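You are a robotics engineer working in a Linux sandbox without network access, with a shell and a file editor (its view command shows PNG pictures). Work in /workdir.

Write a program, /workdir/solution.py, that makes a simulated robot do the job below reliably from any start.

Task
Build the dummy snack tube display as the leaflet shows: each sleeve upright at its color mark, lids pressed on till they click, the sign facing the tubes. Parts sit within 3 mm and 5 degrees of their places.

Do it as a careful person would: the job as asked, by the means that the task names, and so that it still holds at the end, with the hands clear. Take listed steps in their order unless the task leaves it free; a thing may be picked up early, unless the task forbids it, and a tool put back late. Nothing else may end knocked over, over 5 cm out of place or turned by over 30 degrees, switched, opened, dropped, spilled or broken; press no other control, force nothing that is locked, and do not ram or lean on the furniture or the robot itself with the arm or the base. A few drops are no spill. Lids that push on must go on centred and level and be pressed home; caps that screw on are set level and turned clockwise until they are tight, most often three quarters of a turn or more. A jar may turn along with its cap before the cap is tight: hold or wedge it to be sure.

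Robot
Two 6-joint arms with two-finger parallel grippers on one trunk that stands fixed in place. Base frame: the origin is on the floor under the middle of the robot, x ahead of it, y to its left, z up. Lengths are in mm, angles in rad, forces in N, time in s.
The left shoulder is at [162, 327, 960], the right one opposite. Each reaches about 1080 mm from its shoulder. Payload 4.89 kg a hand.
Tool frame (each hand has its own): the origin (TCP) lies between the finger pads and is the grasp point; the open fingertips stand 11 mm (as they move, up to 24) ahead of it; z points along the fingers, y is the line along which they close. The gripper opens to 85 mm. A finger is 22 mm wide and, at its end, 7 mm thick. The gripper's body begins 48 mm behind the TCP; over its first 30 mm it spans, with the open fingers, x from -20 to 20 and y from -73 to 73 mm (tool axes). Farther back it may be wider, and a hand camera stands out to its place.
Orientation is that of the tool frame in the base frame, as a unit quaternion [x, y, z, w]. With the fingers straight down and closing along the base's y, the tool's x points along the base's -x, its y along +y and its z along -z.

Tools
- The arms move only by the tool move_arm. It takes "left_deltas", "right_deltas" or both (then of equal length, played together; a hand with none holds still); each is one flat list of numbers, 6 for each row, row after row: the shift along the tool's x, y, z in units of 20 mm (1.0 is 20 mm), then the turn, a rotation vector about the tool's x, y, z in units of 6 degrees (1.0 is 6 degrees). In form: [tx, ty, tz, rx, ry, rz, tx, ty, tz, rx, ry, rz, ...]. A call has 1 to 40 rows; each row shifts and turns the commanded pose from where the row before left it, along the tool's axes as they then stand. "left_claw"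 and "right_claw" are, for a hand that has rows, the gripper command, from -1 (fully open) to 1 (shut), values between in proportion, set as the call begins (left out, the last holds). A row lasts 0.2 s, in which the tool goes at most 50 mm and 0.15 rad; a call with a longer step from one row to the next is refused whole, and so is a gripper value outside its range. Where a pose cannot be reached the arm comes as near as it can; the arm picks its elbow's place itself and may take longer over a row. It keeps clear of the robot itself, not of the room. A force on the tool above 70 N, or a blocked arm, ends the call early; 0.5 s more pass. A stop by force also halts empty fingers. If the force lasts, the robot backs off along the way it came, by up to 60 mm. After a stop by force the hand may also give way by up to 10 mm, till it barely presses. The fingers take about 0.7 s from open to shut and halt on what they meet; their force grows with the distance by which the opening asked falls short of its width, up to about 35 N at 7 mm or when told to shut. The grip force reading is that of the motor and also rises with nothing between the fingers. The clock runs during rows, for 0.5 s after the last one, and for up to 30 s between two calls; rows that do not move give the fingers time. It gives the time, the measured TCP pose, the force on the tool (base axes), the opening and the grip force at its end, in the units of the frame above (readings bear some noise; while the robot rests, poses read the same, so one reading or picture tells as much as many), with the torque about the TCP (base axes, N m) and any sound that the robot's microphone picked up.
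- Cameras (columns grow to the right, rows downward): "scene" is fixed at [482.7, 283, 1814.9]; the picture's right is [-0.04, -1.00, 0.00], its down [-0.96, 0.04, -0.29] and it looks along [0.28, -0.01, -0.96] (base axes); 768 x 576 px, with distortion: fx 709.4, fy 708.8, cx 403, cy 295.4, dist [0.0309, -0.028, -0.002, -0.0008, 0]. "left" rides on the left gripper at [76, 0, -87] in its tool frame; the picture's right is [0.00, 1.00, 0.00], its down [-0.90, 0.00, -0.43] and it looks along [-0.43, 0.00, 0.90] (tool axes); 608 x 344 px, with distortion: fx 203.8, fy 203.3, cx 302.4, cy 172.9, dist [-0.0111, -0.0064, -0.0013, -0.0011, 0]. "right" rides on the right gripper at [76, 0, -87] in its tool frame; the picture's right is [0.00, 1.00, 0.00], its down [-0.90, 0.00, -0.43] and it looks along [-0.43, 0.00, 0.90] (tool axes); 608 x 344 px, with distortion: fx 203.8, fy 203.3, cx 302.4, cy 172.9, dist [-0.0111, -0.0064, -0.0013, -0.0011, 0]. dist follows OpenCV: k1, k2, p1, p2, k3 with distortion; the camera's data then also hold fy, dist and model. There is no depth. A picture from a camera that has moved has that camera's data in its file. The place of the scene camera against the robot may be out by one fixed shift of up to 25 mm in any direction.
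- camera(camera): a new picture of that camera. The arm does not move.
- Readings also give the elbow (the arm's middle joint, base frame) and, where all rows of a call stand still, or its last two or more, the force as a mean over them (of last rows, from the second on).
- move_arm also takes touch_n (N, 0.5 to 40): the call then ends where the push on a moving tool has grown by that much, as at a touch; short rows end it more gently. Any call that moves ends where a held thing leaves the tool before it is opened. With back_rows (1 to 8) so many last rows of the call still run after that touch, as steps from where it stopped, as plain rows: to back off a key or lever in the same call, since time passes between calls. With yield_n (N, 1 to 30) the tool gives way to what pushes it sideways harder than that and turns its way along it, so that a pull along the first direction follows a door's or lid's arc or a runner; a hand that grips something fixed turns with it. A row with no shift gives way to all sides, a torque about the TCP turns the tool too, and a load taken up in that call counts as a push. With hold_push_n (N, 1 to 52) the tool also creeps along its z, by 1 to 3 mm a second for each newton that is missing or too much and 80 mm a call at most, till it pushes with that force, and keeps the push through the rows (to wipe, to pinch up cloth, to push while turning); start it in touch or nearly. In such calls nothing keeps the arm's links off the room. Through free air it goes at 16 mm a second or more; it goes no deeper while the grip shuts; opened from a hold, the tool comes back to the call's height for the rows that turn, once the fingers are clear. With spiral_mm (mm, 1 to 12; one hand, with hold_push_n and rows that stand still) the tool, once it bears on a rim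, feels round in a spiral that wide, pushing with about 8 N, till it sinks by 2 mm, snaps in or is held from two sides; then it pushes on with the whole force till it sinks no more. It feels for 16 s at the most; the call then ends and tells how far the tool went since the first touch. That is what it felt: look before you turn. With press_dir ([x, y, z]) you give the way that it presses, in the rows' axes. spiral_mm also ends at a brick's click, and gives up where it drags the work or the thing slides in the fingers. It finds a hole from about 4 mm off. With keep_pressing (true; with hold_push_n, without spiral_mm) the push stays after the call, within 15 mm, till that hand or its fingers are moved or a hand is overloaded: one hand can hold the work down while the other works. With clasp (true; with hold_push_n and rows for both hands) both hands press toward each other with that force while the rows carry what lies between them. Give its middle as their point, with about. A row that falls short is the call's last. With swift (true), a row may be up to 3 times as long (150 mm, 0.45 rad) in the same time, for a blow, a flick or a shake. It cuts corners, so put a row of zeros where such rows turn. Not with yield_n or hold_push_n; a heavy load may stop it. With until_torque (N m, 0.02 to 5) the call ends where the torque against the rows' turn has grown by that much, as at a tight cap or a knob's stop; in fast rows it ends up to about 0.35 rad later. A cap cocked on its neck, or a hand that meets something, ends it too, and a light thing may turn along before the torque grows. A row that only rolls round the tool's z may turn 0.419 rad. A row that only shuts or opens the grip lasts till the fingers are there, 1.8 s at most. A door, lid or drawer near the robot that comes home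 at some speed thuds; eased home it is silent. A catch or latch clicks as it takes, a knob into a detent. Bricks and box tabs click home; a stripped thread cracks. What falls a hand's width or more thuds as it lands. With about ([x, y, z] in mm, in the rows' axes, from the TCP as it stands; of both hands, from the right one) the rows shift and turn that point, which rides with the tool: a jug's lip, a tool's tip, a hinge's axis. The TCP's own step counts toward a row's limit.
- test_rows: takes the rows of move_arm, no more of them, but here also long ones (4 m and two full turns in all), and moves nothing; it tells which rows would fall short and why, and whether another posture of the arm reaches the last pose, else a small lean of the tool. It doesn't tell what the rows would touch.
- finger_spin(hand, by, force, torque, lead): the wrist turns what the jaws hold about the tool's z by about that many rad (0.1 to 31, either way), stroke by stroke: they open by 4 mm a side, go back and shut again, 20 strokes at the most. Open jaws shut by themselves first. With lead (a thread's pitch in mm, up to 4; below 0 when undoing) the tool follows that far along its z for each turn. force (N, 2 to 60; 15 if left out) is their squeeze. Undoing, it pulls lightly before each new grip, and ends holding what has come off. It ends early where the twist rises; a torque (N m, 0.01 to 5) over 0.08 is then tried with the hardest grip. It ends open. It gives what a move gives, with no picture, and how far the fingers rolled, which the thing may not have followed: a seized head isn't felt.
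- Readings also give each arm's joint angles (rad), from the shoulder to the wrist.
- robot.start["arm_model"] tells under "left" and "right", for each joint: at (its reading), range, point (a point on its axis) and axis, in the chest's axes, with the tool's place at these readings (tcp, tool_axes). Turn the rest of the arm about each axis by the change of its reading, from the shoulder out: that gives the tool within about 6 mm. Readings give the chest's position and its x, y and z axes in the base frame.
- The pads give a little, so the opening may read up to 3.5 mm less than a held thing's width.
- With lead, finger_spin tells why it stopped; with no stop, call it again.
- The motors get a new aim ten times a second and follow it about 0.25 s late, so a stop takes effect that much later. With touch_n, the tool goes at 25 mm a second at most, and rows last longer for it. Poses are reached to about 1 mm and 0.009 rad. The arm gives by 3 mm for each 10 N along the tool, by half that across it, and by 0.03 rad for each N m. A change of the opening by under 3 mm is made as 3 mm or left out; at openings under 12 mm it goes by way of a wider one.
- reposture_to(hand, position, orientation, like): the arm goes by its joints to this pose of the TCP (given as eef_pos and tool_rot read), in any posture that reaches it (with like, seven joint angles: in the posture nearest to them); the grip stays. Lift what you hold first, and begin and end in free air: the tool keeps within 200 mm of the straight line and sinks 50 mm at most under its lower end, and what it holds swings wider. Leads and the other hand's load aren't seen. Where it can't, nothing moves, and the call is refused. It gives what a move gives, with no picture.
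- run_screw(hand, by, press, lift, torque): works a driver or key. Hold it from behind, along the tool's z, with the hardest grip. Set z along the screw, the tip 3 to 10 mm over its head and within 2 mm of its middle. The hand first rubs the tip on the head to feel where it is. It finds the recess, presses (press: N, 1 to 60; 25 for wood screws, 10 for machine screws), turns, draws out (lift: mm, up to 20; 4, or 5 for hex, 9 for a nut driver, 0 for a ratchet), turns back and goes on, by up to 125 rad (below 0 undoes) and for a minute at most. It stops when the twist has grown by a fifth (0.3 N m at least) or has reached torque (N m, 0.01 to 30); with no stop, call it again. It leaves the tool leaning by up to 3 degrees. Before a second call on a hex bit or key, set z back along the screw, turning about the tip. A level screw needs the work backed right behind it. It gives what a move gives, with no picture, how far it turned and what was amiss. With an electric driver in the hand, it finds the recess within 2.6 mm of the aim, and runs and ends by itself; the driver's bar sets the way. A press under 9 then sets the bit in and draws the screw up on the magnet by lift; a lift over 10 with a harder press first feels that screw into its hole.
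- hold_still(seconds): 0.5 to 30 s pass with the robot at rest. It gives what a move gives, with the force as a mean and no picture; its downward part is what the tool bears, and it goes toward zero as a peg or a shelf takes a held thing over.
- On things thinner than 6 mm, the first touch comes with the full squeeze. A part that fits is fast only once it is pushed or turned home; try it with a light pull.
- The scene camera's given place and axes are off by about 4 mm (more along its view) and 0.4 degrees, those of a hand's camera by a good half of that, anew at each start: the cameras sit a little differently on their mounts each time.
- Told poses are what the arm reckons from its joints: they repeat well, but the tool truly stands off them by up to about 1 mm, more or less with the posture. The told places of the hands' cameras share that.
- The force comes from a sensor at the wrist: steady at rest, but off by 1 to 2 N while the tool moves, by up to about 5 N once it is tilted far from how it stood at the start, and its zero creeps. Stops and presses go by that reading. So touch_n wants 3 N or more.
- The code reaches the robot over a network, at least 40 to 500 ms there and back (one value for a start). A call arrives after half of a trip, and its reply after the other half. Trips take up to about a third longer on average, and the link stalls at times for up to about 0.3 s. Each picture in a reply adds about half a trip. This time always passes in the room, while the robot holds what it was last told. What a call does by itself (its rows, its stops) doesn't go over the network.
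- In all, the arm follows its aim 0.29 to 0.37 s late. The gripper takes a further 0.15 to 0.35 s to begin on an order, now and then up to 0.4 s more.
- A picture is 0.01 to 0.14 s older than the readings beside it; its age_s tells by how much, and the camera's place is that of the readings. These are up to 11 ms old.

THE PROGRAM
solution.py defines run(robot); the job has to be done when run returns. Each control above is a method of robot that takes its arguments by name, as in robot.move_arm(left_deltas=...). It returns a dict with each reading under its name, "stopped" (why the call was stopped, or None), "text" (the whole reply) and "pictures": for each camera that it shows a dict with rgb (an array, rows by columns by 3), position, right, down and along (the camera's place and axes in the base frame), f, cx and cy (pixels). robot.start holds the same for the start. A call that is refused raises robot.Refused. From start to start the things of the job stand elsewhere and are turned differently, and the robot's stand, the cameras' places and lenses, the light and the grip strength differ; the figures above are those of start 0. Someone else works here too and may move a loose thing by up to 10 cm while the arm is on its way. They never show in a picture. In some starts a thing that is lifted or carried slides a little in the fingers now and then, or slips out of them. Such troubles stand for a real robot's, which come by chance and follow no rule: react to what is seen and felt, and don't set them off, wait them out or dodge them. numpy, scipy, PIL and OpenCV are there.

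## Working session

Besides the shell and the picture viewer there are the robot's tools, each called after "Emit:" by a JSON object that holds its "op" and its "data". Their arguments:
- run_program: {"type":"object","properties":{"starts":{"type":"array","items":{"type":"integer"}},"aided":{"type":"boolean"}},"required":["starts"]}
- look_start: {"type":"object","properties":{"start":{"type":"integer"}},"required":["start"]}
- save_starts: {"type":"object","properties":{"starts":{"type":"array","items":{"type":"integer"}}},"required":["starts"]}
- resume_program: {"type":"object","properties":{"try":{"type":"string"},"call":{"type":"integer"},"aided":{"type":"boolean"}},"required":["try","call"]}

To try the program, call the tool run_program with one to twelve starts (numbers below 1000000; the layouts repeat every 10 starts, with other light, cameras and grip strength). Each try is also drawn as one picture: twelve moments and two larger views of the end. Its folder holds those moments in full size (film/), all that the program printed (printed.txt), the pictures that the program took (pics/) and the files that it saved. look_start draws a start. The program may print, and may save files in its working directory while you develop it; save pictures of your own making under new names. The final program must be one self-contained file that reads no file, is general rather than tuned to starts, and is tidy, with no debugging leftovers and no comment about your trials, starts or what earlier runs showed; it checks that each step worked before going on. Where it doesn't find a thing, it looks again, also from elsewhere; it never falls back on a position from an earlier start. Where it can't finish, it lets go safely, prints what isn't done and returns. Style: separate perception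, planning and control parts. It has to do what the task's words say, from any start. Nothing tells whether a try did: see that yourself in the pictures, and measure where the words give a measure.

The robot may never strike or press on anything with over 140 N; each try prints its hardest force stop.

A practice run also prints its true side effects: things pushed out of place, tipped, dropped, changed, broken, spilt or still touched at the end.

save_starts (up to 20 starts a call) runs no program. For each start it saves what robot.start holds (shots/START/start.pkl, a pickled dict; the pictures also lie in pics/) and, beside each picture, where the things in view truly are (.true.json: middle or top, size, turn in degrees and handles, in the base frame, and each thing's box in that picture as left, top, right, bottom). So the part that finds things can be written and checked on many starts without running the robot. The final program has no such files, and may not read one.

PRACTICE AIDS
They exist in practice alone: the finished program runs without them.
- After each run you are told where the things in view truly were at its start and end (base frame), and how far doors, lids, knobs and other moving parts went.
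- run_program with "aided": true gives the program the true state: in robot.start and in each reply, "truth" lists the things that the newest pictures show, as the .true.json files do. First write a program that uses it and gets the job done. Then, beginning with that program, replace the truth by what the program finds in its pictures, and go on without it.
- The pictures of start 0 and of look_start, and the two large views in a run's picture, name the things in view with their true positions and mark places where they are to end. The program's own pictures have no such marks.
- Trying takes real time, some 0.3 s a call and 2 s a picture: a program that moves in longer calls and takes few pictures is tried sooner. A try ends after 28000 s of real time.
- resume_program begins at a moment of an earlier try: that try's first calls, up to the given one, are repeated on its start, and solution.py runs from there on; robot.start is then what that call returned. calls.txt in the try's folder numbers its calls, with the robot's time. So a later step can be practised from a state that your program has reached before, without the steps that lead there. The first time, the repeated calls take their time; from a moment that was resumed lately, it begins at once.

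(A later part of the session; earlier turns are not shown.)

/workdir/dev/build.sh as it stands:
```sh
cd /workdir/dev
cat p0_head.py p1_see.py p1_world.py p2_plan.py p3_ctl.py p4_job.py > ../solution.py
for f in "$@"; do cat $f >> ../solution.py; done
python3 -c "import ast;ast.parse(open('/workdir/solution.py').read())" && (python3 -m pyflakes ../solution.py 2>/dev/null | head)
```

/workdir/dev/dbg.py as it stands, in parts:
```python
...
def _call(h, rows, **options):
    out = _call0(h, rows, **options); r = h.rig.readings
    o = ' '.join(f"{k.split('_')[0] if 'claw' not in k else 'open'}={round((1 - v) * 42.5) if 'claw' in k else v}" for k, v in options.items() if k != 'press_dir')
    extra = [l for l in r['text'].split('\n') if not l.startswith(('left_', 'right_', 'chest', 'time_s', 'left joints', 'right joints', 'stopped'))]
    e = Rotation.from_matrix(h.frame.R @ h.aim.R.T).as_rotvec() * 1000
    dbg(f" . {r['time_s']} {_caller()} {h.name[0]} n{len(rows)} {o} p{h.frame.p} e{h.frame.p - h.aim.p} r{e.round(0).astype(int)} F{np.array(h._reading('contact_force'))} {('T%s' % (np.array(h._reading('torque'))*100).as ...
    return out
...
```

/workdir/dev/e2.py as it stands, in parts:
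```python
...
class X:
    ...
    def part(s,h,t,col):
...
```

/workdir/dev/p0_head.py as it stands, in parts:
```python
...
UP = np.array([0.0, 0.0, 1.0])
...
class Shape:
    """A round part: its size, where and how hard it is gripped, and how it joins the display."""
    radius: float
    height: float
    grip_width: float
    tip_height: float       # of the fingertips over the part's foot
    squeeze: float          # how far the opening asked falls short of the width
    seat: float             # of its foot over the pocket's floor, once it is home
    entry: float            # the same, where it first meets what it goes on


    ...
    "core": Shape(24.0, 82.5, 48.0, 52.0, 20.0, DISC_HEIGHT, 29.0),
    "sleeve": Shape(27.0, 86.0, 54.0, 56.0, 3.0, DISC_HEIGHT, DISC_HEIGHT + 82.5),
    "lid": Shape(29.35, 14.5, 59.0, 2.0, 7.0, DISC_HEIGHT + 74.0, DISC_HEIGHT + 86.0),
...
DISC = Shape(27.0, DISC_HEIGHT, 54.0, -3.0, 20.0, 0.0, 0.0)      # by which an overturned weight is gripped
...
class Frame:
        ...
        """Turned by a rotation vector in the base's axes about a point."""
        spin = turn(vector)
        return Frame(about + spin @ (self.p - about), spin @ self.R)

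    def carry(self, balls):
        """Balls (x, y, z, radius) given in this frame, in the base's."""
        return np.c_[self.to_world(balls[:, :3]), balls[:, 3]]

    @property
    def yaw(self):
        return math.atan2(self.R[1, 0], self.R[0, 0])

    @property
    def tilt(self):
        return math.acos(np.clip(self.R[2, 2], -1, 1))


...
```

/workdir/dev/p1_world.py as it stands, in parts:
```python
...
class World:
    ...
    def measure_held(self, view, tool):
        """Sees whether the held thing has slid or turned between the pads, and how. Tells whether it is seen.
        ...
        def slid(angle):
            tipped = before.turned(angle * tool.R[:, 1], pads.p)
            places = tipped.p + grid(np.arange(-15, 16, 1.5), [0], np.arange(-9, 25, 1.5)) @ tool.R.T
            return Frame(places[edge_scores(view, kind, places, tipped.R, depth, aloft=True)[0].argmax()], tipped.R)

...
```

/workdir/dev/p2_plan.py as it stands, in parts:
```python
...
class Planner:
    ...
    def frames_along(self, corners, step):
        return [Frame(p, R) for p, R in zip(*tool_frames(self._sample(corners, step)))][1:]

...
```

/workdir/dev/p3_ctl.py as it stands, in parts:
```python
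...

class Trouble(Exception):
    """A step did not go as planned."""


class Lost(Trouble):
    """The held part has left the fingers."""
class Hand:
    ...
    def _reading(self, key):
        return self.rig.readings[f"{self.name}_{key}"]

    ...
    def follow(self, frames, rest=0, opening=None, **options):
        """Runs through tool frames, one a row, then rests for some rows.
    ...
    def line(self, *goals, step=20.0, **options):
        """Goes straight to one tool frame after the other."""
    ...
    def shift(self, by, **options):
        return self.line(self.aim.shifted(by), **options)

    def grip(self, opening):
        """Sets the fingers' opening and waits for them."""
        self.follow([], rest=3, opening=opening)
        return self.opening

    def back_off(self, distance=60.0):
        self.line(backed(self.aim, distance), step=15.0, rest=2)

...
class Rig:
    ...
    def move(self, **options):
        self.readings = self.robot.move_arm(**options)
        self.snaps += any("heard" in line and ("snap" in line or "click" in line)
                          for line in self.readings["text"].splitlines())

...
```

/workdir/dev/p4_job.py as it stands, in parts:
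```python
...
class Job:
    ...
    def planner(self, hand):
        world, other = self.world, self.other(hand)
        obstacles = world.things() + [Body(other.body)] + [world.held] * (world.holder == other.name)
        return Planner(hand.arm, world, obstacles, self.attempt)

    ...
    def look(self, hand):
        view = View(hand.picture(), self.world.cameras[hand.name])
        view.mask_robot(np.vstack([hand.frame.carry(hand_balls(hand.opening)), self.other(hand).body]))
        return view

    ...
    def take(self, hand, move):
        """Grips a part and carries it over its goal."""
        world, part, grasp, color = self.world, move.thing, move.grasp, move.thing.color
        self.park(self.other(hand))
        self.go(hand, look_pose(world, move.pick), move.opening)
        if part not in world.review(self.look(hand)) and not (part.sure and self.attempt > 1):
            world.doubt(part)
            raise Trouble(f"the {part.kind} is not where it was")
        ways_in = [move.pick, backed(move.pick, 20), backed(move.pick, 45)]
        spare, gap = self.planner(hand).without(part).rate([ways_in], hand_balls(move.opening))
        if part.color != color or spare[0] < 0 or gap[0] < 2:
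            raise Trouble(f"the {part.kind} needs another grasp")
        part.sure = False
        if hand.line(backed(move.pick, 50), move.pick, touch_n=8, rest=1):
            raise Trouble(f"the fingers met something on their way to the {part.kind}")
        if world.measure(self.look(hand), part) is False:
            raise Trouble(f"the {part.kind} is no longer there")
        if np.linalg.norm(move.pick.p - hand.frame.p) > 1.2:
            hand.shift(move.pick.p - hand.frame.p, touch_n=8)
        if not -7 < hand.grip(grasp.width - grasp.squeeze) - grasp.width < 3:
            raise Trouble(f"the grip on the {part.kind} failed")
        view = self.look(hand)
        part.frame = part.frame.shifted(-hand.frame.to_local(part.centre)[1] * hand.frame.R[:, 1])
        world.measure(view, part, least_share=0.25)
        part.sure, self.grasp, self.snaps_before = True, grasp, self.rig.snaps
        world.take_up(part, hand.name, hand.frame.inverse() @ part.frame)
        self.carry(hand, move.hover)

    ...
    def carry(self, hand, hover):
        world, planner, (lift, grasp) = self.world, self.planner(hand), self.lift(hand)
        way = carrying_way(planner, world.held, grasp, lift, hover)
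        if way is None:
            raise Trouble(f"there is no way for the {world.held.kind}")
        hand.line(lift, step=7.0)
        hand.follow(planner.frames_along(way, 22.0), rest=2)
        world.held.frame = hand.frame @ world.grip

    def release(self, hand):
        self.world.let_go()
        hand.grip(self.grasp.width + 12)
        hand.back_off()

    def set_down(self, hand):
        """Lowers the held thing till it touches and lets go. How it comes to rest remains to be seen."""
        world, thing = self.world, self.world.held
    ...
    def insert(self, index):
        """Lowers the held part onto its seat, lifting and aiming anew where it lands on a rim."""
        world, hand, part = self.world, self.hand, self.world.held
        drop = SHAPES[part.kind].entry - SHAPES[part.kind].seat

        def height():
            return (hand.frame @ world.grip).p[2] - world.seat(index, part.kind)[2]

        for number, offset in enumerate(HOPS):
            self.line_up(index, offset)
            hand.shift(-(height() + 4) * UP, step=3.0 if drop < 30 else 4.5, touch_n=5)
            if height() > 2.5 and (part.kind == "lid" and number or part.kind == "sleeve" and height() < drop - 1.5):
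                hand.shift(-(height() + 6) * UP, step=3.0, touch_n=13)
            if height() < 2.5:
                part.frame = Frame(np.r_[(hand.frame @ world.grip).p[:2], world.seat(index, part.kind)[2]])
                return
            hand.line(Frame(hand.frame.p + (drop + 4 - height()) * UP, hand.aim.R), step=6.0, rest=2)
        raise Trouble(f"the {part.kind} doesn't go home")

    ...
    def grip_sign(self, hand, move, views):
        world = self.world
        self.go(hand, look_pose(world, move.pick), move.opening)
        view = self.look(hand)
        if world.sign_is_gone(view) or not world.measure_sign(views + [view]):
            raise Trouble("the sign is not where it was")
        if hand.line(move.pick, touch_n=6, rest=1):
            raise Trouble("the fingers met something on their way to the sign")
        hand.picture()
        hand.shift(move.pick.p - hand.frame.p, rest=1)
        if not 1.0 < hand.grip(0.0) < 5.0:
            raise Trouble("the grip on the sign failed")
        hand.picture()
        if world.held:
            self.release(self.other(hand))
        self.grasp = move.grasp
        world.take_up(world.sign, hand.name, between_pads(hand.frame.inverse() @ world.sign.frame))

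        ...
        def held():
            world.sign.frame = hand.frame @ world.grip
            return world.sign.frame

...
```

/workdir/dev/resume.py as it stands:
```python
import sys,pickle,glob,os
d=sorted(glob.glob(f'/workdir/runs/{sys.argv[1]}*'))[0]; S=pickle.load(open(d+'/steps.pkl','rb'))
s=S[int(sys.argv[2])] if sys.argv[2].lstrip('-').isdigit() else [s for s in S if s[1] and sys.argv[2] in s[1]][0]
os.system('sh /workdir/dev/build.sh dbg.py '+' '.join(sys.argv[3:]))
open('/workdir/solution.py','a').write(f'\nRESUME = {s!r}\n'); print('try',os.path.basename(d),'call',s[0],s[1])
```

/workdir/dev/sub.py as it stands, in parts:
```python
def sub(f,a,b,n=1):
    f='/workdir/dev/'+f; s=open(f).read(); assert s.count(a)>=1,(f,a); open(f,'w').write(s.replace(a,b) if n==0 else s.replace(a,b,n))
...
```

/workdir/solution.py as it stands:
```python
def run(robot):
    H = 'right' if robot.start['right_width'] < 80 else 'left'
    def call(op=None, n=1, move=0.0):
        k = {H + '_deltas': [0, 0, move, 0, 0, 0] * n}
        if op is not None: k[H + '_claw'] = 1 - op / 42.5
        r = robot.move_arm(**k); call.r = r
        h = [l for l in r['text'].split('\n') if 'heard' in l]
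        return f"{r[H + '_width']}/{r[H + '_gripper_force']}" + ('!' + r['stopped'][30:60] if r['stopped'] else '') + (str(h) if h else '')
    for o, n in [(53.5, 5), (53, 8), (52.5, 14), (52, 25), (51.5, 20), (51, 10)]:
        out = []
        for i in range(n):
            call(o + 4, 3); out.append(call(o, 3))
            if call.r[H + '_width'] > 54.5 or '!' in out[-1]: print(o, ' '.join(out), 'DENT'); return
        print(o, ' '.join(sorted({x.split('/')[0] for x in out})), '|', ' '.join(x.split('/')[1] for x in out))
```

```bash
cd /workdir; cat dev/sub.py; cat > tmp/e.py <<'E'
import sys; sys.path.insert(0,'/workdir/dev')
from sub import *
sub('p0_head.py', '''    squeeze: float          # how far the opening asked falls short of the width
''', '''    squeeze: float          # how far the opening asked falls short of the width; 0 for a thing that dents
''')
sub('p0_head.py', '54.0, 56.0, 3.0, DISC', '54.0, 56.0, 0.0, DISC')
sub('p3_ctl.py', '''    @property
    def body(self):''', '''    @property
    def grip_force(self):
        return float(self._reading("gripper_force"))

    @property
    def body(self):''')
sub('p3_ctl.py', '''    def back_off(self''', '''    def holds(self, width):
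        return max(width - 7, width / 3) < self.opening < width + 3 and self.grip_force > 0.6

    def take_hold(self, width, squeeze):
        """Grips a thing and tells whether it is held. Without a squeeze, the fingers feel their way to a light hold."""
        if squeeze:
            self.grip(width - squeeze)
            return self.holds(width)
        opening = width
        for _ in range(12):
            opening -= (LIGHT_GRIP - self.grip_force) / GRIP_STIFFNESS
            self.grip(opening + 4)      # the gripper makes no smaller changes
            self.grip(opening)
            if self.grip_force > 0.65 * LIGHT_GRIP or opening < width - 5:
                break
        return self.holds(width)

    def back_off(self''')
sub('p3_ctl.py', '''class Trouble(Exception):''', '''LIGHT_GRIP, GRIP_STIFFNESS = 3.6, 5.0      # N, and N for each mm by which the opening asked falls short


class Trouble(Exception):''')
sub('p4_job.py', '''        if not -7 < hand.grip(grasp.width - grasp.squeeze) - grasp.width < 3:
''', '''        if not hand.take_hold(grasp.width, grasp.squeeze):
''')
sub('p4_job.py', '''        if not 1.0 < hand.grip(0.0) < 5.0:
''', '''        if not hand.take_hold(move.grasp.width, move.grasp.squeeze):
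''')
sub('p4_job.py', '''        hand.line(lift, step=7.0)
        hand.follow(planner.frames_along(way, 22.0), rest=2)
        world.held.frame = hand.frame @ world.grip
''', '''        hand.line(lift, step=7.0)
        self.check_hold(hand)
        hand.follow(planner.frames_along(way, 22.0), rest=2)
        self.check_hold(hand)

    def check_hold(self, hand):
        """The robot does not notice by itself when it loses a thing that it holds lightly."""
        self.world.held.frame = hand.frame @ self.world.grip
        if not hand.holds(self.grasp.width):
            raise Lost(f"the {self.world.held.kind} has left the fingers")
''')
sub('p4_job.py', '''            view = self.look(hand)
            if not world.measure_held(view, hand.frame):
                if hand.grip(shape.grip_width - max(shape.squeeze, 10)) < shape.grip_width - 8:
                    raise Lost(f"the {part.kind} has left the fingers")
                raise''', '''            self.check_hold(hand)
            view = self.look(hand)
            if not world.measure_held(view, hand.frame):
                raise''')
sub('p4_job.py', '''            hand.shift(-(height() + 4) * UP, step=3.0 if drop < 30 else 4.5, touch_n=5)
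            if height() > 2.5 and (part.kind == "lid" and number or part.kind == "sleeve" and height() < drop - 1.5):
                hand.shift''', '''            if part.kind == "sleeve":       # on a rim it gives no touch, but slides in the light grip
                hand.shift(-13 * UP, step=3.0, touch_n=5, rest=1)
                world.measure_held(self.look(hand), hand.frame)
            if part.kind != "sleeve" or height() < drop - 4:
                hand.shift(-(height() + 4) * UP, step=3.0 if drop < 30 else 4.5, touch_n=5)
            if height() > 2.5 and part.kind == "lid" and number:
                hand.shift''')
sub('p1_world.py', 'np.arange(-9, 25, 1.5)', 'np.arange(-12, 25, 1.5)')
sub('dbg.py', '''w{h.opening}"''', '''w{h.opening}/{h.grip_force}"''')
E
python3 tmp/e.py; python3 dev/resume.py 026_start48 "adding a sleeve"
```

```text
def sub(f,a,b,n=1):
    f='/workdir/dev/'+f; s=open(f).read(); assert s.count(a)>=1,(f,a); open(f,'w').write(s.replace(a,b) if n==0 else s.replace(a,b,n))
def between(f,a,b,new):
    f='/workdir/dev/'+f; s=open(f).read(); i=s.index(a); j=s.index(b,i) if b else len(s); open(f,'w').write(s[:i]+new+s[j:])
try 026_start48 call 111 adding a sleeve
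```

Emit:
{"op": "resume_program", "data": {"try": "026_start48", "call": 111, "aided": true}}

```text
start 48: the program ran to its end; ended at 592 s after 192 calls; force stops 0; side effects: none; picture: runs/031_start48/film.png
truly, at the start (base frame, mm): display stand middle [752.0, -418.0, 751.0], turned -133.0 degrees; ballast weight middle [657.0, -275.0, 754.0], turned -65.0 degrees; wooden core middle [823.0, -139.0, 781.0], turned 82.0 degrees; green sleeve middle [900.0, -195.0, 783.0], turned -89.0 degrees; ballast weight middle [617.0, -358.0, 754.0], turned -62.0 degrees; wooden core middle [867.0, -456.0, 781.0], turned 143.0 degrees; pink sleeve middle [926.0, -300.0, 783.0], turned 150.0 degrees; ballast weight middle [684.0, -633.0, 754.0], turned -21.0 degrees; wooden core middle [995.0, -360.0, 781.0], turned -9.0 degrees; blue sleeve middle [1014.0, -103.0, 783.0], turned -94.0 degrees; display sign middle [447.0, -695.0, 835.0], turned 126.0 degrees; tube lid middle [468.0, -528.0, 747.0], turned 131.0 degrees; tube lid middle [530.0, -457.0, 747.0], turned 41.0 degrees; tube lid middle [592.0, -703.0, 747.0], turned -92.0 degrees; sign rest middle [449.0, -693.0, 750.0], turned -144.0 degrees
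truly, at the end (base frame, mm): display stand middle [752.0, -418.0, 751.0], turned -133.0 degrees; ballast weight middle [802.0, -345.0, 772.0], turned -65.0 degrees; green sleeve middle [801.0, -345.0, 810.0], turned -88.0 degrees; ballast weight middle [742.0, -409.0, 772.0], turned -62.0 degrees; pink sleeve middle [742.0, -408.0, 810.0], turned 139.0 degrees; ballast weight middle [682.0, -473.0, 772.0], turned -20.0 degrees; blue sleeve middle [682.0, -472.0, 810.0], turned -93.0 degrees; display sign middle [785.0, -449.0, 836.0], turned -133.0 degrees; tube lid middle [682.0, -472.0, 848.0], turned 131.0 degrees; tube lid middle [742.0, -408.0, 848.0], turned 42.0 degrees; tube lid middle [801.0, -345.0, 848.0], turned -92.0 degrees; sign rest middle [449.0, -693.0, 750.0], turned -145.0 degrees; mold panel middle [281.0, -876.0, 773.0], turned -45.0 degrees; mold panel middle [255.0, -902.0, 773.0], turned -45.0 degrees
The display is built.
t=592 cpu=29 pics=66
```

```bash
cd /workdir; cat dev/show.sh; grep -n "take \|insert\|measure_held\|!!" runs/031_start48/trace.txt | head -60 | cut -c1-200; python3 dev/resume.py 026_start46 "adding a sleeve"
```

```text
sed -e 's/  */ /g' -e 's/\[ /[/g' -e 's/[a-z_]*\/\([a-z_]*\)/\1/' -e 's/ cpu [0-9]*//' $(ls -d /workdir/runs/$1* | head -1)/trace.txt | cut -c1-${2:-170}
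3: . 220.7 add_part/take r n12 open=78 p[ 924.7 -298.3  872.3] e[-0.3  0.9  0.4] r[-4  1  2] F[0.3 0.7 0.9]  w78.0/0.0  
4: # 0 right add_part/take cpu 1
5: . 224.3 add_part/take r n5 touch=8 p[ 924.8 -300.1  817. ] e[ 0.  -0.5  0.1] r[-3  0  2] F[0.2 0.2 0.9]  w78.0/0.1  
6: # 1 right add_part/take cpu 1
8: . 226.4 add_part/take r n3 open=57 p[ 924.9 -300.1  817.3] e[0.  0.  0.1] r[-2  0  1] F[-0.2  0.6  0.8]  w57.1/0.0  
9: . 227.8 add_part/take r n3 open=53 p[ 924.9 -300.1  817.3] e[0.  0.  0.1] r[-2  0  1] F[0.2 0.2 1.2]  w53.2/0.1  
10: . 229.2 add_part/take r n3 open=57 p[ 924.9 -300.1  817.3] e[0.  0.  0.1] r[-2  0  1] F[0.  0.2 0.9]  w57.1/0.0  
11: . 230.8 add_part/take r n3 open=53 p[ 924.9 -300.1  817.3] e[0.  0.  0.1] r[-2  0  1] F[0.2 0.1 0.9]  w53.2/0.0  
12: . 232.2 add_part/take r n3 open=56 p[ 924.9 -300.1  817.3] e[0.  0.  0.1] r[-2  0  1] F[0.2 0.1 0.9]  w55.9/0.1  
13: . 233.8 add_part/take r n3 open=52 p[ 924.9 -300.1  817.4] e[0.  0.  0.2] r[-2  0  1] F[-0.1  0.2  1.2]  w52.9/3.4  
14: # 2 right add_part/take cpu 1
18: # 3 right insert/line_up cpu 2
19:   measure_held True same err[-1.   0.2  0.5] tilt 0
21: . 245.7 insert/line_up r n4  p[ 740.  -409.5  931.3] e[ 0.4 -0.2  0.2] r[ 3 -1 -1] F[0.2 0.2 0.4]  w52.9/2.8  
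22: # 4 right insert/line_up cpu 3
23:   measure_held True same err[-1.2  0.   0.1] tilt 0
25: . 248.7 add_part/insert r n6 touch=5 p[ 739.7 -409.2  917.8] e[ 0.2  0.2 -0.1] r[ 2 -1 -1] F[0.3 0.3 0.7]  w52.9/1.8  
26: # 5 right add_part/insert cpu 3
27:   measure_held True same err[-1.   0.6  1.1] tilt 0
28: . 254.7 add_part/insert r n18 touch=5 p[ 740.2 -408.7  843.1] e[0.3 0.3 2.1] r[ 2 -1 -1] F[ 0.3 -0.1 -0.1]  w52.9/1.8 TOUCH 
36: . 262.4 add_part/take r n10 open=78 p[ 897.4 -194.6  872.4] e[-1.5  0.2  0.5] r[-5 -3 -2] F[-0.5  0.4  0.6]  w78.9/0.1  
37: # 7 right add_part/take cpu 5
38: . 266.1 add_part/take r n5 touch=8 p[ 899.1 -193.9  816.5] e[ 0.4  0.5 -0.4] r[-5 -2  2] F[0.6 0.7 0.3]  w78.9/0.2  
39: # 8 right add_part/take cpu 6
41: . 268.2 add_part/take r n3 open=57 p[ 899.1 -194.4  817. ] e[ 0.  -0.1  0.2] r[5 2 0] F[0.2 0.6 0.1]  w57.6/0.0  
42: . 269.9 add_part/take r n3 open=53 p[ 899.1 -194.4  816.9] e[ 0.  -0.1  0.1] r[5 2 0] F[0.3 0.6 0.2]  w53.6/0.1  
43: . 271.3 add_part/take r n3 open=57 p[ 899.1 -194.4  816.9] e[ 0.  -0.1  0.1] r[5 2 0] F[0.1 0.8 0.6]  w56.8/0.1  
44: . 272.7 add_part/take r n3 open=53 p[ 899.1 -194.4  817. ] e[ 0.  -0.1  0.2] r[5 2 0] F[0.2 0.7 0.4]  w53.2/2.3  
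45: . 274.1 add_part/take r n3 open=56 p[ 899.1 -194.4  816.9] e[ 0.  -0.1  0.1] r[ 5  2 -3] F[0.1 1.  0.6]  w56.4/0.0  
46: . 275.5 add_part/take r n3 open=52 p[ 899.1 -194.4  817. ] e[ 0.  -0.1  0.2] r[5 2 0] F[-0.1  0.9  0.7]  w53.2/3.7  
47: # 9 right add_part/take cpu 6
51: # 10 right insert/line_up cpu 6
52:   measure_held True same err[-1.6  0.2  0.1] tilt 0
54: . 283.8 insert/line_up r n4  p[ 800.6 -344.4  930.8] e[0.1 0.2 0.2] r[ 2 -1 -3] F[-0.1  0.9  0.6]  w53.2/3.6  
55: # 11 right insert/line_up cpu 7
56:   measure_held True same err[-0.8  0.2  0.1] tilt 0
58: . 286.7 add_part/insert r n6 touch=5 p[ 801.2 -344.5  918.3] e[0.8 0.1 0.8] r[ 1 -1 -3] F[0.3 0.2 0.4]  w53.2/2.8  
59: # 12 right add_part/insert cpu 8
60:   measure_held True same err[-1.   0.6  1. ] tilt 1
61: . 292.2 add_part/insert r n18 touch=5 p[ 801.4 -344.3  842.7] e[0.  0.  2.1] r[ 4 -2 -2] F[-0.1  0.9  4.2]  w53.2/3.8  
69: . 303.6 add_part/take r n28 open=78 p[ 988.7 -121.6  869.7] e[-0.9  0.9  1.2] r[ 4 -3  7] F[-0.9 -1.   0. ]  w78.0/0.1  
70: # 14 right add_part/take cpu 9
71: . 307.3 add_part/take r n5 touch=8 p[1010.4 -104.1  815.7] e[-0.2  0.5 -0.6] r[ 0 -2 -2] F[-0.6 -0.7  0.2]  w78.0/0.1  
72: # 15 right add_part/take cpu 9
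74: . 309.5 add_part/take r n3 open=57 p[1010.6 -104.4  816.1] e[ 0.1 -0.1  0.3] r[-1 -2  0] F[-0.3 -0.4  0.3]  w57.1/0.0  
75: . 310.9 add_part/take r n3 open=53 p[1010.6 -104.4  816.1] e[ 0.1 -0.1  0.3] r[-1 -2  0] F[-0.6 -0.6  0.5]  w53.6/2.0  
76: . 312.3 add_part/take r n3 open=57 p[1010.6 -104.4  816.1] e[ 0.1 -0.1  0.3] r[-1 -2  0] F[-0.8 -1.   0.4]  w57.6/0.1  
77: . 313.9 add_part/take r n3 open=53 p[1010.6 -104.4  816.1] e[ 0.1 -0.1  0.3] r[-1 -2  0] F[-0.5 -0.8  0.6]  w54.1/1.0  
78: . 315.3 add_part/take r n3 open=56 p[1010.6 -104.4  816.1] e[ 0.1 -0.1  0.3] r[-1 -2  0] F[-0.3 -0.9  0.4]  w56.8/0.0  
79: . 316.9 add_part/take r n3 open=52 p[1010.6 -104.4  816.1] e[ 0.1 -0.1  0.3] r[-1 -2  0] F[-0.6 -0.9  0.8]  w53.6/3.4  
80: # 16 right add_part/take cpu 9
84: # 17 right insert/line_up cpu 10
85:   measure_held True same err[-0.8  0.4  0.3] tilt 0
87: . 329.8 insert/line_up r n4  p[ 679.7 -474.   929.7] e[ 0.3 -0.2  0.2] r[-2 -2  3] F[-0.5 -0.2  1. ]  w53.6/2.7  
88: # 18 right insert/line_up cpu 11
89:   measure_held True same err[-1.1  0.2  0.2] tilt 0
91: . 332.3 insert/line_up r n3  p[ 679.1 -473.8  929.7] e[-0.3  0.2  0.2] r[-2 -2  3] F[-0.1 -0.6  1. ]  w53.6/2.3  
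92: # 19 right insert/line_up cpu 11
93:   measure_held True same err[-1.3  0.2  0.4] tilt 0
95: . 335.0 insert/line_up r n3  p[ 679.  -474.1  930. ] e[-0.4 -0.4  0.4] r[-1 -2  3] F[ 0.  -0.8  0.4]  w53.6/2.6  
try 026_start46 call 117 adding a sleeve
```

```bash
cd /workdir; sh dev/build.sh dbg.py; cat dev/sumry.sh
```

```text
cd /workdir/runs; for d in $1_*; do echo "== $d $(tail -1 $d/printed.txt)"; grep -E "^!!" $d/trace.txt | grep -v "display is built" | cut -c4-150 | uniq -c | head -${2:-12}; grep -E "true sign in slot" $d/trace.txt | tail -1;  grep sign_lean $d/trace.txt | tail -1; done
```

Emit:
{"op": "run_program", "data": {"starts": [44,46,47,49], "aided": true}}

```text
start 44: the program ran to its end; ended at 822 s after 328 calls; force stops 0; side effects: none; picture: runs/032_start44/film.png
truly, at the start (base frame, mm): display stand middle [848.0, 307.0, 751.0], turned -68.0 degrees; ballast weight middle [649.0, 112.0, 754.0], turned -71.0 degrees; wooden core middle [666.0, 577.0, 781.0], turned 133.0 degrees; green sleeve middle [863.0, 606.0, 783.0], turned 169.0 degrees; ballast weight middle [671.0, 280.0, 754.0], turned 72.0 degrees; wooden core middle [687.0, 427.0, 781.0], turned -167.0 degrees; pink sleeve middle [969.0, 566.0, 783.0], turned 15.0 degrees; ballast weight middle [992.0, 1.0, 754.0], turned -50.0 degrees; wooden core middle [884.0, 501.0, 781.0], turned 166.0 degrees; blue sleeve middle [694.0, 665.0, 783.0], turned -46.0 degrees; display sign middle [916.0, -116.0, 835.0], turned -150.0 degrees; tube lid middle [768.0, 102.0, 747.0], turned -73.0 degrees; tube lid middle [707.0, -15.0, 747.0], turned 174.0 degrees; tube lid middle [892.0, 9.0, 747.0], turned 164.0 degrees
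truly, at the end (base frame, mm): display stand middle [848.0, 307.0, 751.0], turned -68.0 degrees; ballast weight middle [867.0, 221.0, 772.0], turned -71.0 degrees; green sleeve middle [802.0, 382.0, 810.0], turned 169.0 degrees; ballast weight middle [835.0, 301.0, 772.0], turned 72.0 degrees; pink sleeve middle [835.0, 301.0, 810.0], turned 5.0 degrees; ballast weight middle [803.0, 382.0, 772.0], turned -49.0 degrees; blue sleeve middle [868.0, 222.0, 810.0], turned -46.0 degrees; display sign middle [889.0, 323.0, 836.0], turned -68.0 degrees; tube lid middle [835.0, 301.0, 848.0], turned -73.0 degrees; tube lid middle [802.0, 382.0, 848.0], turned 174.0 degrees; tube lid middle [868.0, 222.0, 848.0], turned 164.0 degrees
The display is built.
t=822 cpu=79 pics=122

start 46: the program ran to its end; ended at 1030 s after 400 calls; force stops 0; side effects: tubes pink broken; picture: runs/032_start46/film.png
truly, at the start (base frame, mm): display stand middle [811.0, 315.0, 751.0], turned -96.0 degrees; ballast weight middle [741.0, 103.0, 754.0], turned 85.0 degrees; wooden core middle [688.0, 439.0, 781.0], turned 8.0 degrees; green sleeve middle [883.0, 671.0, 783.0], turned 86.0 degrees; ballast weight middle [668.0, 287.0, 754.0], turned -87.0 degrees; wooden core middle [787.0, 562.0, 781.0], turned -103.0 degrees; pink sleeve middle [869.0, 553.0, 783.0], turned 1.0 degrees; ballast weight middle [951.0, 268.0, 754.0], turned -89.0 degrees; wooden core middle [970.0, 517.0, 781.0], turned -147.0 degrees; blue sleeve middle [687.0, 550.0, 783.0], turned -56.0 degrees; display sign middle [775.0, -130.0, 835.0], turned 157.0 degrees; tube lid middle [678.0, -18.0, 747.0], turned 162.0 degrees; tube lid middle [805.0, 21.0, 747.0], turned -95.0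 degrees; tube lid middle [913.0, 104.0, 747.0], turned -164.0 degrees; sign rest middle [776.0, -128.0, 750.0], turned -113.0 degrees
truly, at the end (base frame, mm): display stand middle [811.0, 315.0, 751.0], turned -96.0 degrees; ballast weight middle [806.0, 403.0, 772.0], turned 73.0 degrees; wooden core middle [798.0, 316.0, 808.0], turned 7.0 degrees; green sleeve middle [883.0, 671.0, 783.0], turned 86.0 degrees; ballast weight middle [798.0, 316.0, 772.0], turned -84.0 degrees; wooden core middle [789.0, 229.0, 808.0], turned -33.0 degrees; pink sleeve middle [717.0, 331.0, 777.0], turned -162.0 degrees; ballast weight middle [789.0, 229.0, 772.0], turned -89.0 degrees; wooden core middle [807.0, 402.0, 808.0], turned 173.0 degrees; blue sleeve middle [687.0, 550.0, 783.0], turned -56.0 degrees; display sign middle [775.0, -130.0, 835.0], turned 157.0 degrees; tube lid middle [678.0, -18.0, 747.0], turned 162.0 degrees; tube lid middle [805.0, 21.0, 747.0], turned -95.0 degrees; tube lid middle [913.0, 104.0, 747.0], turned -164.0 degrees
adding a weight: stopped in row 3 (left hand): the held thing left the tool; the commanded pose is now the measured one
adding a weight: stopped in row 15 (left hand): the held thing left the tool; the commanded pose is now the measured one
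adding a sleeve: stopped in row 3 (left hand): the held thing left the tool; the commanded pose is now the measured one
adding a sleeve: the sleeve has turned in the fingers
adding a sleeve: the sleeve has left the fingers
Not done: sleeve 1, sleeve 2, sleeve 3, lid 1, lid 2, lid 3, the press on lid 1, the press on lid 2, the press on lid 3, the sign.
t=1030 cpu=276 pics=155

start 47: the program ran to its end; ended at 764 s after 333 calls; force stops 0; side effects: none; picture: runs/032_start47/film.png
truly, at the start (base frame, mm): display stand middle [849.0, -453.0, 751.0], turned -98.0 degrees; ballast weight middle [751.0, -673.0, 754.0], turned 38.0 degrees; wooden core middle [608.0, -425.0, 781.0], turned 50.0 degrees; green sleeve middle [1053.0, -161.0, 783.0], turned 81.0 degrees; ballast weight middle [709.0, -306.0, 754.0], turned -92.0 degrees; wooden core middle [789.0, -208.0, 781.0], turned 12.0 degrees; pink sleeve middle [938.0, -234.0, 783.0], turned -98.0 degrees; ballast weight middle [475.0, -781.0, 754.0], turned -132.0 degrees; wooden core middle [1079.0, -256.0, 781.0], turned 105.0 degrees; blue sleeve middle [890.0, -134.0, 783.0], turned -68.0 degrees; display sign middle [510.0, -690.0, 835.0], turned 137.0 degrees; tube lid middle [542.0, -522.0, 747.0], turned -70.0 degrees; tube lid middle [632.0, -603.0, 747.0], turned 138.0 degrees; tube lid middle [786.0, -767.0, 747.0], turned 162.0 degrees; sign rest middle [512.0, -687.0, 750.0], turned -133.0 degrees
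truly, at the end (base frame, mm): display stand middle [849.0, -453.0, 751.0], turned -98.0 degrees; ballast weight middle [823.0, -538.0, 772.0], turned 38.0 degrees; green sleeve middle [849.0, -365.0, 810.0], turned 138.0 degrees; pink sleeve middle [835.0, -451.0, 810.0], turned -31.0 degrees; ballast weight middle [848.0, -366.0, 772.0], turned -132.0 degrees; blue sleeve middle [823.0, -537.0, 810.0], turned -67.0 degrees; display sign middle [893.0, -460.0, 836.0], turned -98.0 degrees; tube lid middle [823.0, -537.0, 848.0], turned -70.0 degrees; tube lid middle [835.0, -451.0, 848.0], turned 138.0 degrees; tube lid middle [849.0, -365.0, 848.0], turned 162.0 degrees; sign rest middle [512.0, -688.0, 750.0], turned -133.0 degrees; mold panel middle [316.0, -911.0, 773.0], turned -45.0 degrees
adding a sleeve: the sleeve is not where it was
The display is built.
t=764 cpu=78 pics=126

start 49: the program ran to its end; ended at 682 s after 330 calls; force stops 0; side effects: none; picture: runs/032_start49/film.png
truly, at the start (base frame, mm): display stand middle [845.0, 323.0, 751.0], turned 18.0 degrees; ballast weight middle [762.0, 106.0, 754.0], turned 88.0 degrees; wooden core middle [651.0, 690.0, 781.0], turned 162.0 degrees; green sleeve middle [764.0, 606.0, 783.0], turned 9.0 degrees; ballast weight middle [939.0, 98.0, 754.0], turned -85.0 degrees; wooden core middle [893.0, 515.0, 781.0], turned -138.0 degrees; pink sleeve middle [915.0, 658.0, 783.0], turned -120.0 degrees; ballast weight middle [946.0, -83.0, 754.0], turned 174.0 degrees; wooden core middle [658.0, 463.0, 781.0], turned 4.0 degrees; blue sleeve middle [661.0, 543.0, 783.0], turned 143.0 degrees; display sign middle [768.0, -104.0, 835.0], turned -169.0 degrees; tube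 lid middle [649.0, -1.0, 747.0], turned -68.0 degrees; tube lid middle [778.0, 1.0, 747.0], turned 179.0 degrees; tube lid middle [923.0, -2.0, 747.0], turned 171.0 degrees; sign rest middle [767.0, -101.0, 750.0], turned -79.0 degrees
truly, at the end (base frame, mm): display stand middle [845.0, 323.0, 751.0], turned 18.0 degrees; ballast weight middle [767.0, 284.0, 772.0], turned 86.0 degrees; green sleeve middle [767.0, 283.0, 810.0], turned 9.0 degrees; ballast weight middle [850.0, 310.0, 772.0], turned -85.0 degrees; pink sleeve middle [850.0, 310.0, 810.0], turned -120.0 degrees; ballast weight middle [933.0, 337.0, 772.0], turned 175.0 degrees; blue sleeve middle [933.0, 337.0, 810.0], turned 143.0 degrees; display sign middle [831.0, 366.0, 836.0], turned 18.0 degrees; tube lid middle [933.0, 337.0, 848.0], turned -68.0 degrees; tube lid middle [850.0, 310.0, 848.0], turned 178.0 degrees; tube lid middle [768.0, 283.0, 848.0], turned 171.0 degrees
adding a weight: the weight is no longer there
The display is built.
t=682 cpu=87 pics=122
```

```bash
cd /workdir; sh dev/show.sh 032_start46 190 > tmp/t.txt; n=$(grep -n "adding a sleeve" tmp/t.txt | head -1 | cut -d: -f1); sed -n "$n,\$p" tmp/t.txt | grep -v "^ \. .* \(look_at\|park\|examine\|views_of\)" | head -130
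```

```text
--- step 13 call 143: adding a sleeve
== left sleeve pink [870. 552.8 782.4] lean [80. -0.] to [797.3 316.4 937. ] [80. -0.] cost 0
 . 334.6 take l n13 open=78 p[870.5 552.7 870.6] e[0.5 -0.1 -0.2] r[1 2 -4] F[-0.2 -0.4 -0.5] w78.0/0.2 
 # 58 left take
 . 338.4 take l n5 touch=8 p[869.8 552.9 816.6] e[0.3 0.2 0.8] r[1 1 -4] F[-0.6 -0.2 -0.6] w78.0/0.0 
 # 59 left take
 measure sleeve [869.4 553.1 782.4] True e0.7 err[0.4 0.1 -0.6] tilt 0
 . 340.8 take l n3 open=57 p[869.6 553. 816.4] e[0. 0. 0.] r[1 1 -3] F[-0.6 0. -0.1] w57.2/0.1 
 . 342.3 take l n3 open=53 p[869.6 553. 816.4] e[0. 0. 0.] r[1 1 -3] F[-0.5 -0.4 -0.1] w53.2/0.1 
 . 343.8 take l n3 open=57 p[869.6 553. 816.4] e[0. 0. 0.] r[1 1 -3] F[-0.5 -0.3 -0.3] w57.2/0.2 
 . 345.7 take l n3 open=53 p[869.6 553. 816.4] e[0. 0. 0.] r[1 1 -3] F[-0.6 -0.3 -0.3] w53.2/0.0 
 . 347.2 take l n3 open=56 p[869.6 553. 816.4] e[0. 0. 0.] r[1 1 -3] F[-0.6 -0.4 -0.1] w55.9/0.0 
 . 349.1 take l n3 open=52 p[869.6 553. 816.4] e[0. 0. 0.] r[1 1 -3] F[-0.7 -0.2 0.1] w52.9/2.0 
 . 350.6 take l n3 open=56 p[869.6 553. 816.4] e[0. 0. 0.] r[1 1 -3] F[-0.3 -0.3 -0.5] w55.6/0.0 
 . 352.6 take l n3 open=52 p[869.5 553. 815.9] e[-0.1 0. -0.5] r[1 1 -3] F[-0.3 -0.2 -0.5] w55.1/0.1 stopped in row 3 (left hand): the held thing left the tool; the commanded pose is now the
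!! adding a sleeve: stopped in row 3 (left hand): the held thing left the tool; the commanded pose is now the measured one
--- step 14 call 155: getting clear
 . 354.5 get_clear l n3 open=69 p[869.5 553. 815.9] e[0. 0. 0.] r[1 1 -3] F[-0.5 -0.1 -0.2] w69.1/0.0 
 . 356.8 get_clear l n7 p[869.6 552.9 875.9] e[0.1 -0.1 0. ] r[1 1 -3] F[0. -0.8 -0.6] w69.1/0.2 
--- step 15 call 157: examining a sleeve
 # 60 left look_at
 # 61 left look_at
 # 62 left look_at
 locate True n3 sleeve pink [868.6 552.6 782.4] tilt 0 err[-0.4 -0.4 -0.6] tilt 0 (8s)
--- step 16 call 163: adding a sleeve
== left sleeve pink [868.6 552.6 782.4] lean [-83.4 -0. ] to [797.3 316.4 937. ] [-80. -0.] cost 0
 . 384.2 take l n7 open=78 p[868. 553.1 870.9] e[-0.6 0.5 0.1] r[-3 0 -1] F[-0.1 0. 0. ] w78.0/0.1 
 # 63 left take
 . 388.0 take l n5 touch=8 p[869.3 552.6 815.5] e[0.4 -0.1 -0.3] r[-4 -1 0] F[-0.2 -0.1 -0.1] w78.0/0.0 
 # 64 left take
 measure sleeve [868.5 552.4 782.4] True e0.7 err[-0.5 -0.6 -0.6] tilt 0
 . 390.4 take l n3 open=57 p[868.7 552.3 815.8] e[-0.1 0. 0. ] r[-4 -1 0] F[-0.3 -0.1 0. ] w57.2/0.1 
 . 391.9 take l n3 open=53 p[868.7 552.4 815.8] e[-0.1 0.1 0. ] r[-4 -1 0] F[-0.4 -0.2 -0.2] w53.2/0.0 
 . 393.4 take l n3 open=57 p[868.7 552.3 815.8] e[-0.1 0. 0. ] r[-4 -1 0] F[-0.3 -0.3 0. ] w57.2/0.0 
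 . 395.2 take l n3 open=53 p[868.7 552.4 815.8] e[-0.1 0.1 0. ] r[-4 -1 0] F[-0.4 -0.5 -0.4] w53.2/0.0 
 . 396.9 take l n3 open=56 p[868.7 552.3 815.8] e[-0.1 0. 0. ] r[-4 -1 0] F[-0.2 -0.4 -0.2] w55.9/0.0 
 . 398.6 take l n3 open=52 p[868.7 552.4 815.8] e[-0.1 0.1 0. ] r[-4 -1 0] F[-0.5 -0.2 0.1] w52.1/0.0 
 . 400.1 take l n3 open=55 p[868.7 552.4 815.8] e[-0.1 0.1 0. ] r[-4 -1 0] F[-0.2 -0.2 -0.2] w55.1/0.1 
 . 401.5 take l n3 open=51 p[868.7 552.3 815.8] e[-0.1 0. 0. ] r[-4 -1 0] F[-0.4 0.1 0.1] w51.3/0.1 
 . 403.0 take l n3 open=54 p[868.7 552.3 815.8] e[-0.1 0. 0. ] r[-4 -1 0] F[-0.5 -0.3 -0.2] w55.1/0.0 
 . 404.7 take l n3 open=50 p[868.7 552.3 815.8] e[-0.1 0. 0. ] r[-4 -1 0] F[-0.4 0. 0. ] w51.3/0.1 
 . 406.1 take l n3 open=54 p[868.7 552.3 815.8] e[-0.1 0. 0. ] r[-4 -1 0] F[-0.4 -0.3 -0.1] w54.0/0.0 
 . 407.8 take l n3 open=50 p[868.7 552.3 815.9] e[-0.1 0. 0.1] r[-4 -1 0] F[-0.4 -0.6 0. ] w50.8/2.0 
 . 409.3 take l n3 open=53 p[868.7 552.3 815.9] e[-0.1 0. 0.1] r[-4 -1 0] F[-0.3 -0.3 -0.1] w53.7/0.1 
 . 410.8 take l n3 open=49 p[868.7 552.3 815.9] e[-0.1 0. 0.1] r[-4 -1 0] F[-0.5 -0.3 -0.2] w50.5/2.9 
 # 65 left take
 measure sleeve [869.7 551.9 782.4] True e0.7 err[1.7 -1.1 -0.6] tilt 0
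 . 414.1 carry l n3 p[868.8 552.3 835.5] e[0. 0. -0.4] r[-3 0 0] F[0.1 -0.1 -0.7] w50.5/3.4 
 . 421.0 carry l n30 p[797.1 316.2 936.8] e[-0.2 -0.2 -0.1] r[1 3 6] F[0.3 0.4 -0.2] w50.5/3.4 
 # 66 left line_up
 measure_held True same err[1.7 -0.8 -1. ] tilt 0
 measure_stand True [811.4 314.3 739.5] -95.75 err[0.4 -0.7 0. ] tilt 0
 . 423.7 line_up l n4 p[796.9 316.3 929.6] e[0.5 0.2 0.1] r[2 2 4] F[-0.5 -0.1 0.1] w50.5/3.5 
 # 67 left line_up
 measure_held True same err[1.8 -0.6 -0.9] tilt 0
 measure_stand True [811.5 314.5 739.4] -95.77 err[0.5 -0.5 -0.1] tilt 0
 . 426.5 line_up l n3 p[795.4 316. 929.8] e[-1.1 -0.2 0.4] r[2 2 3] F[0. 0. -0.4] w50.5/3.2 
 # 68 left line_up
 measure_held True same err[1.4 -1.2 -0.7] tilt 0
 measure_stand True [811.5 314.3 739.5] -95.76 err[0.5 -0.7 0. ] tilt 0
 . 429.6 line_up l n3 p[797. 315.5 928.5] e[0.5 -0.5 -1. ] r[1 1 3] F[-0.1 -0.1 -0.3] w50.5/3.5 
 # 69 left line_up
 measure_held True same err[1.7 -0.6 -1. ] tilt 0
 measure_stand True [811.7 314.3 739.4] -95.76 err[0.7 -0.7 -0.1] tilt 0
 . 432.9 insert l n6 touch=5 p[797.1 315.6 919.1] e[0.4 -0.4 3.5] r[1 1 2] F[0.4 -0.3 -0.3] w50.5/2.9 TOUCH 
 # 70 left insert
 measure_held True SLID [-0.3 -0.2 -5.7] 0.1 err[0.9 -1. -0.7] tilt 0
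 . 436.0 insert l n3 p[796.9 315.6 924.7] e[-0.3 0.2 0.4] r[1 1 2] F[0.3 -0.2 -0.9] w50.5/3.0 
 # 71 left line_up
 measure_held True same err[0.6 -1.1 -0.4] tilt 0
 measure_stand True [811.4 314.2 739.5] -95.77 err[0.4 -0.8 0. ] tilt 0
 . 438.6 line_up l n3 p[796.7 316.7 923.2] e[0.2 0.4 -0.6] r[1 1 2] F[0.1 -0.4 -0.3] w50.5/2.9 
 # 72 left line_up
 measure_held True same err[1.4 -0.7 -0.4] tilt 0
 measure_stand True [811.6 314.2 739.5] -95.76 err[0.6 -0.8 0. ] tilt 0
 . 441.9 insert l n6 touch=5 p[796.7 316.8 914.2] e[0.1 0.5 3.8] r[1 1 2] F[0.2 -0.2 -0.1] w50.5/2.6 TOUCH 
 # 73 left insert
 measure_held True SLID [-0.5 -0. -5.1] 0.8 err[1.3 -0.5 -0.6] tilt 1
 . 444.7 insert l n3 p[796.8 316.9 918.9] e[0.1 0. -0.3] r[0 1 1] F[0.1 -0.4 -0.2] w50.5/3.1 
 # 74 left line_up
 measure_held True same err[1.1 -0.6 -0.6] tilt 1
 measure_stand True [811.4 314.2 739.4] -95.75 err[0.4 -0.8 -0.1] tilt 0
 . 447.4 line_up l n3 p[798. 317. 919.3] e[0.2 0.3 0.7] r[0 0 1] F[0. -0.5 -0.4] w50.5/3.0 
 # 75 left line_up
 measure_held True same err[0.7 -1. -0.5] tilt 1
 measure_stand True [811.6 314.4 739.5] -95.75 err[0.6 -0.6 0. ] tilt 0
 . 450.9 insert l n6 touch=5 p[798.6 317.2 909.5] e[0.6 0.3 3.3] r[1 0 1] F[-0.1 -0.6 -0.8] w50.5/2.7 TOUCH 
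 # 76 left insert
 measure_held True SLID [0.2 -0.1 -5.7] 0.7 err[1. -0.5 0.3] tilt 1
 . 453.9 insert l n3 p[798.4 317.2 913.3] e[-0.2 0. -0.2] r[0 0 1] F[-0.8 -0.1 -0.8] w50.5/2.2 
 # 77 left line_up
 measure_held True same err[1.1 -0.6 0.6] tilt 1
 measure_stand True [811.7 314.3 739.5] -95.77 err[0.7 -0.7 0. ] tilt 0
 . 456.6 line_up l n3 p[797.8 317.7 913.5] e[0.2 -0.3 0.5] r[0 1 1] F[-0.2 -0.5 -0.5] w50.5/2.2 
 # 78 left line_up
 measure_held True same err[1. -0. 0.3] tilt 1
 measure_stand True [811.5 314.4 739.4] -95.76 err[0.5 -0.6 -0.1] tilt 0
 . 460.1 insert l n6 touch=5 p[797.2 318.1 905.6] e[-0.2 0.1 5.3] r[0 0 1] F[0. -0.2 -0.7] w50.5/3.0 TOUCH 
 # 79 left insert
 measure_held True SLID [-2.5 0.2 2.7] 0.0 err[1.4 -3.1 -6. ] tilt 3
 . 462.7 insert l n18 touch=5 p[797.5 318.3 904.1] e[0.1 0.2 78.5] r[0 0 0] F[-0.5 0. 0.7] w50.5/2.5 TOUCH 
 . 464.6 insert l n5 p[797.2 318. 915.8] e[-0.3 -0.3 -0.3] r[0 0 0] F[0.2 -0.1 -0.9] w50.5/2.7 
 # 80 left line_up
 measure_held True same err[0.9 -3.3 -6.1] tilt 3
 measure_stand True [811.2 314.1 739.4] -95.76 err[0.2 -0.9 -0.1] tilt 0
 . 467.6 line_up l n3 p[795.9 319.9 915.5] e[0.7 -0.3 -0.1] r[0 0 0] F[0.4 -0.8 -0.1] w50.5/2.6 
 # 81 left line_up
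 measure_held True same err[1.9 -3.2 -6.2] tilt 3
 measure_stand True [811.5 314.3 739.4] -95.75 err[0.5 -0.7 -0.1] tilt 0
 . 470.5 line_up l n3 p[795.1 320.2 915.5] e[-0.3 -0.2 -0.1] r[0 0 0] F[0.2 -0.4 -0.1] w50.5/3.0 
 # 82 left line_up
 measure_held True same err[2.1 -2.8 -6.2] tilt 3
 measure_stand True [811.6 314.3 739.5] -95.78 err[0.6 -0.7 -0. ] tilt 0
 . 474.0 insert l n6 touch=5 p[794.5 321.2 905.9] e[-1. 0.8 3.4] r[0 -3 0] F[-0.1 -0.2 1.7] w50.5/2.9 TOUCH 
 # 83 left insert
 measure_held True same err[1.9 -2.2 -5.9] tilt 3
 . 476.7 insert l n18 touch=5 p[795.4 320.7 903.8] e[0.5 -0.2 78.2] r[-1 -5 0] F[-0.8 -0.4 -0.4] w50.8/8.3 TOUCH 
 . 478.5 insert l n5 p[795.3 320.9 916.4] e[-0.1 0.2 0.3] r[-1 -5 0] F[-0.4 0. -0.8] w50.8/8.8 
 # 84 left line_up
 measure_held True SLID [-3.4 0.1 -1.9] 2.5 err[1.5 -2.9 -5.2] tilt 5
 measure_stand True [811.5 314.2 739.5] -95.75 err[0.5 -0.8 0. ] tilt 0
 . 481.6 line_up l n4 p[794.2 318.6 919.4] e[-0.4 -0. 0.3] r[0 -6 0] F[-0.8 -0.1 -0.5] w50.8/7.6 
 # 85 left line_up
 measure_held True same err[1.3 -2.8 -5.6] tilt 2
 measure_stand True [811.6 314.2 739.5] -95.74 err[0.6 -0.8 -0. ] tilt 0
 . 484.4 line_up l n3 p[795.1 318.2 914.3] e[0.4 -0.4 0.2] r[-1 -4 1] F[0.1 0.2 -0.6] w50.8/7.9 
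 # 86 left line_up
 measure_held True same err[1.3 -2.3 -5.6] tilt 2
 measure_stand True [811.6 314.2 739.6] -95.76 err[0.6 -0.8 0.1] tilt 0
 . 487.7 insert l n6 touch=5 p[795.7 318.2 904.5] e[0.9 -0.4 3. ] r[-1 -9 0] F[-0.1 -0.7 -0.7] w50.8/5.0 TOUCH 
```

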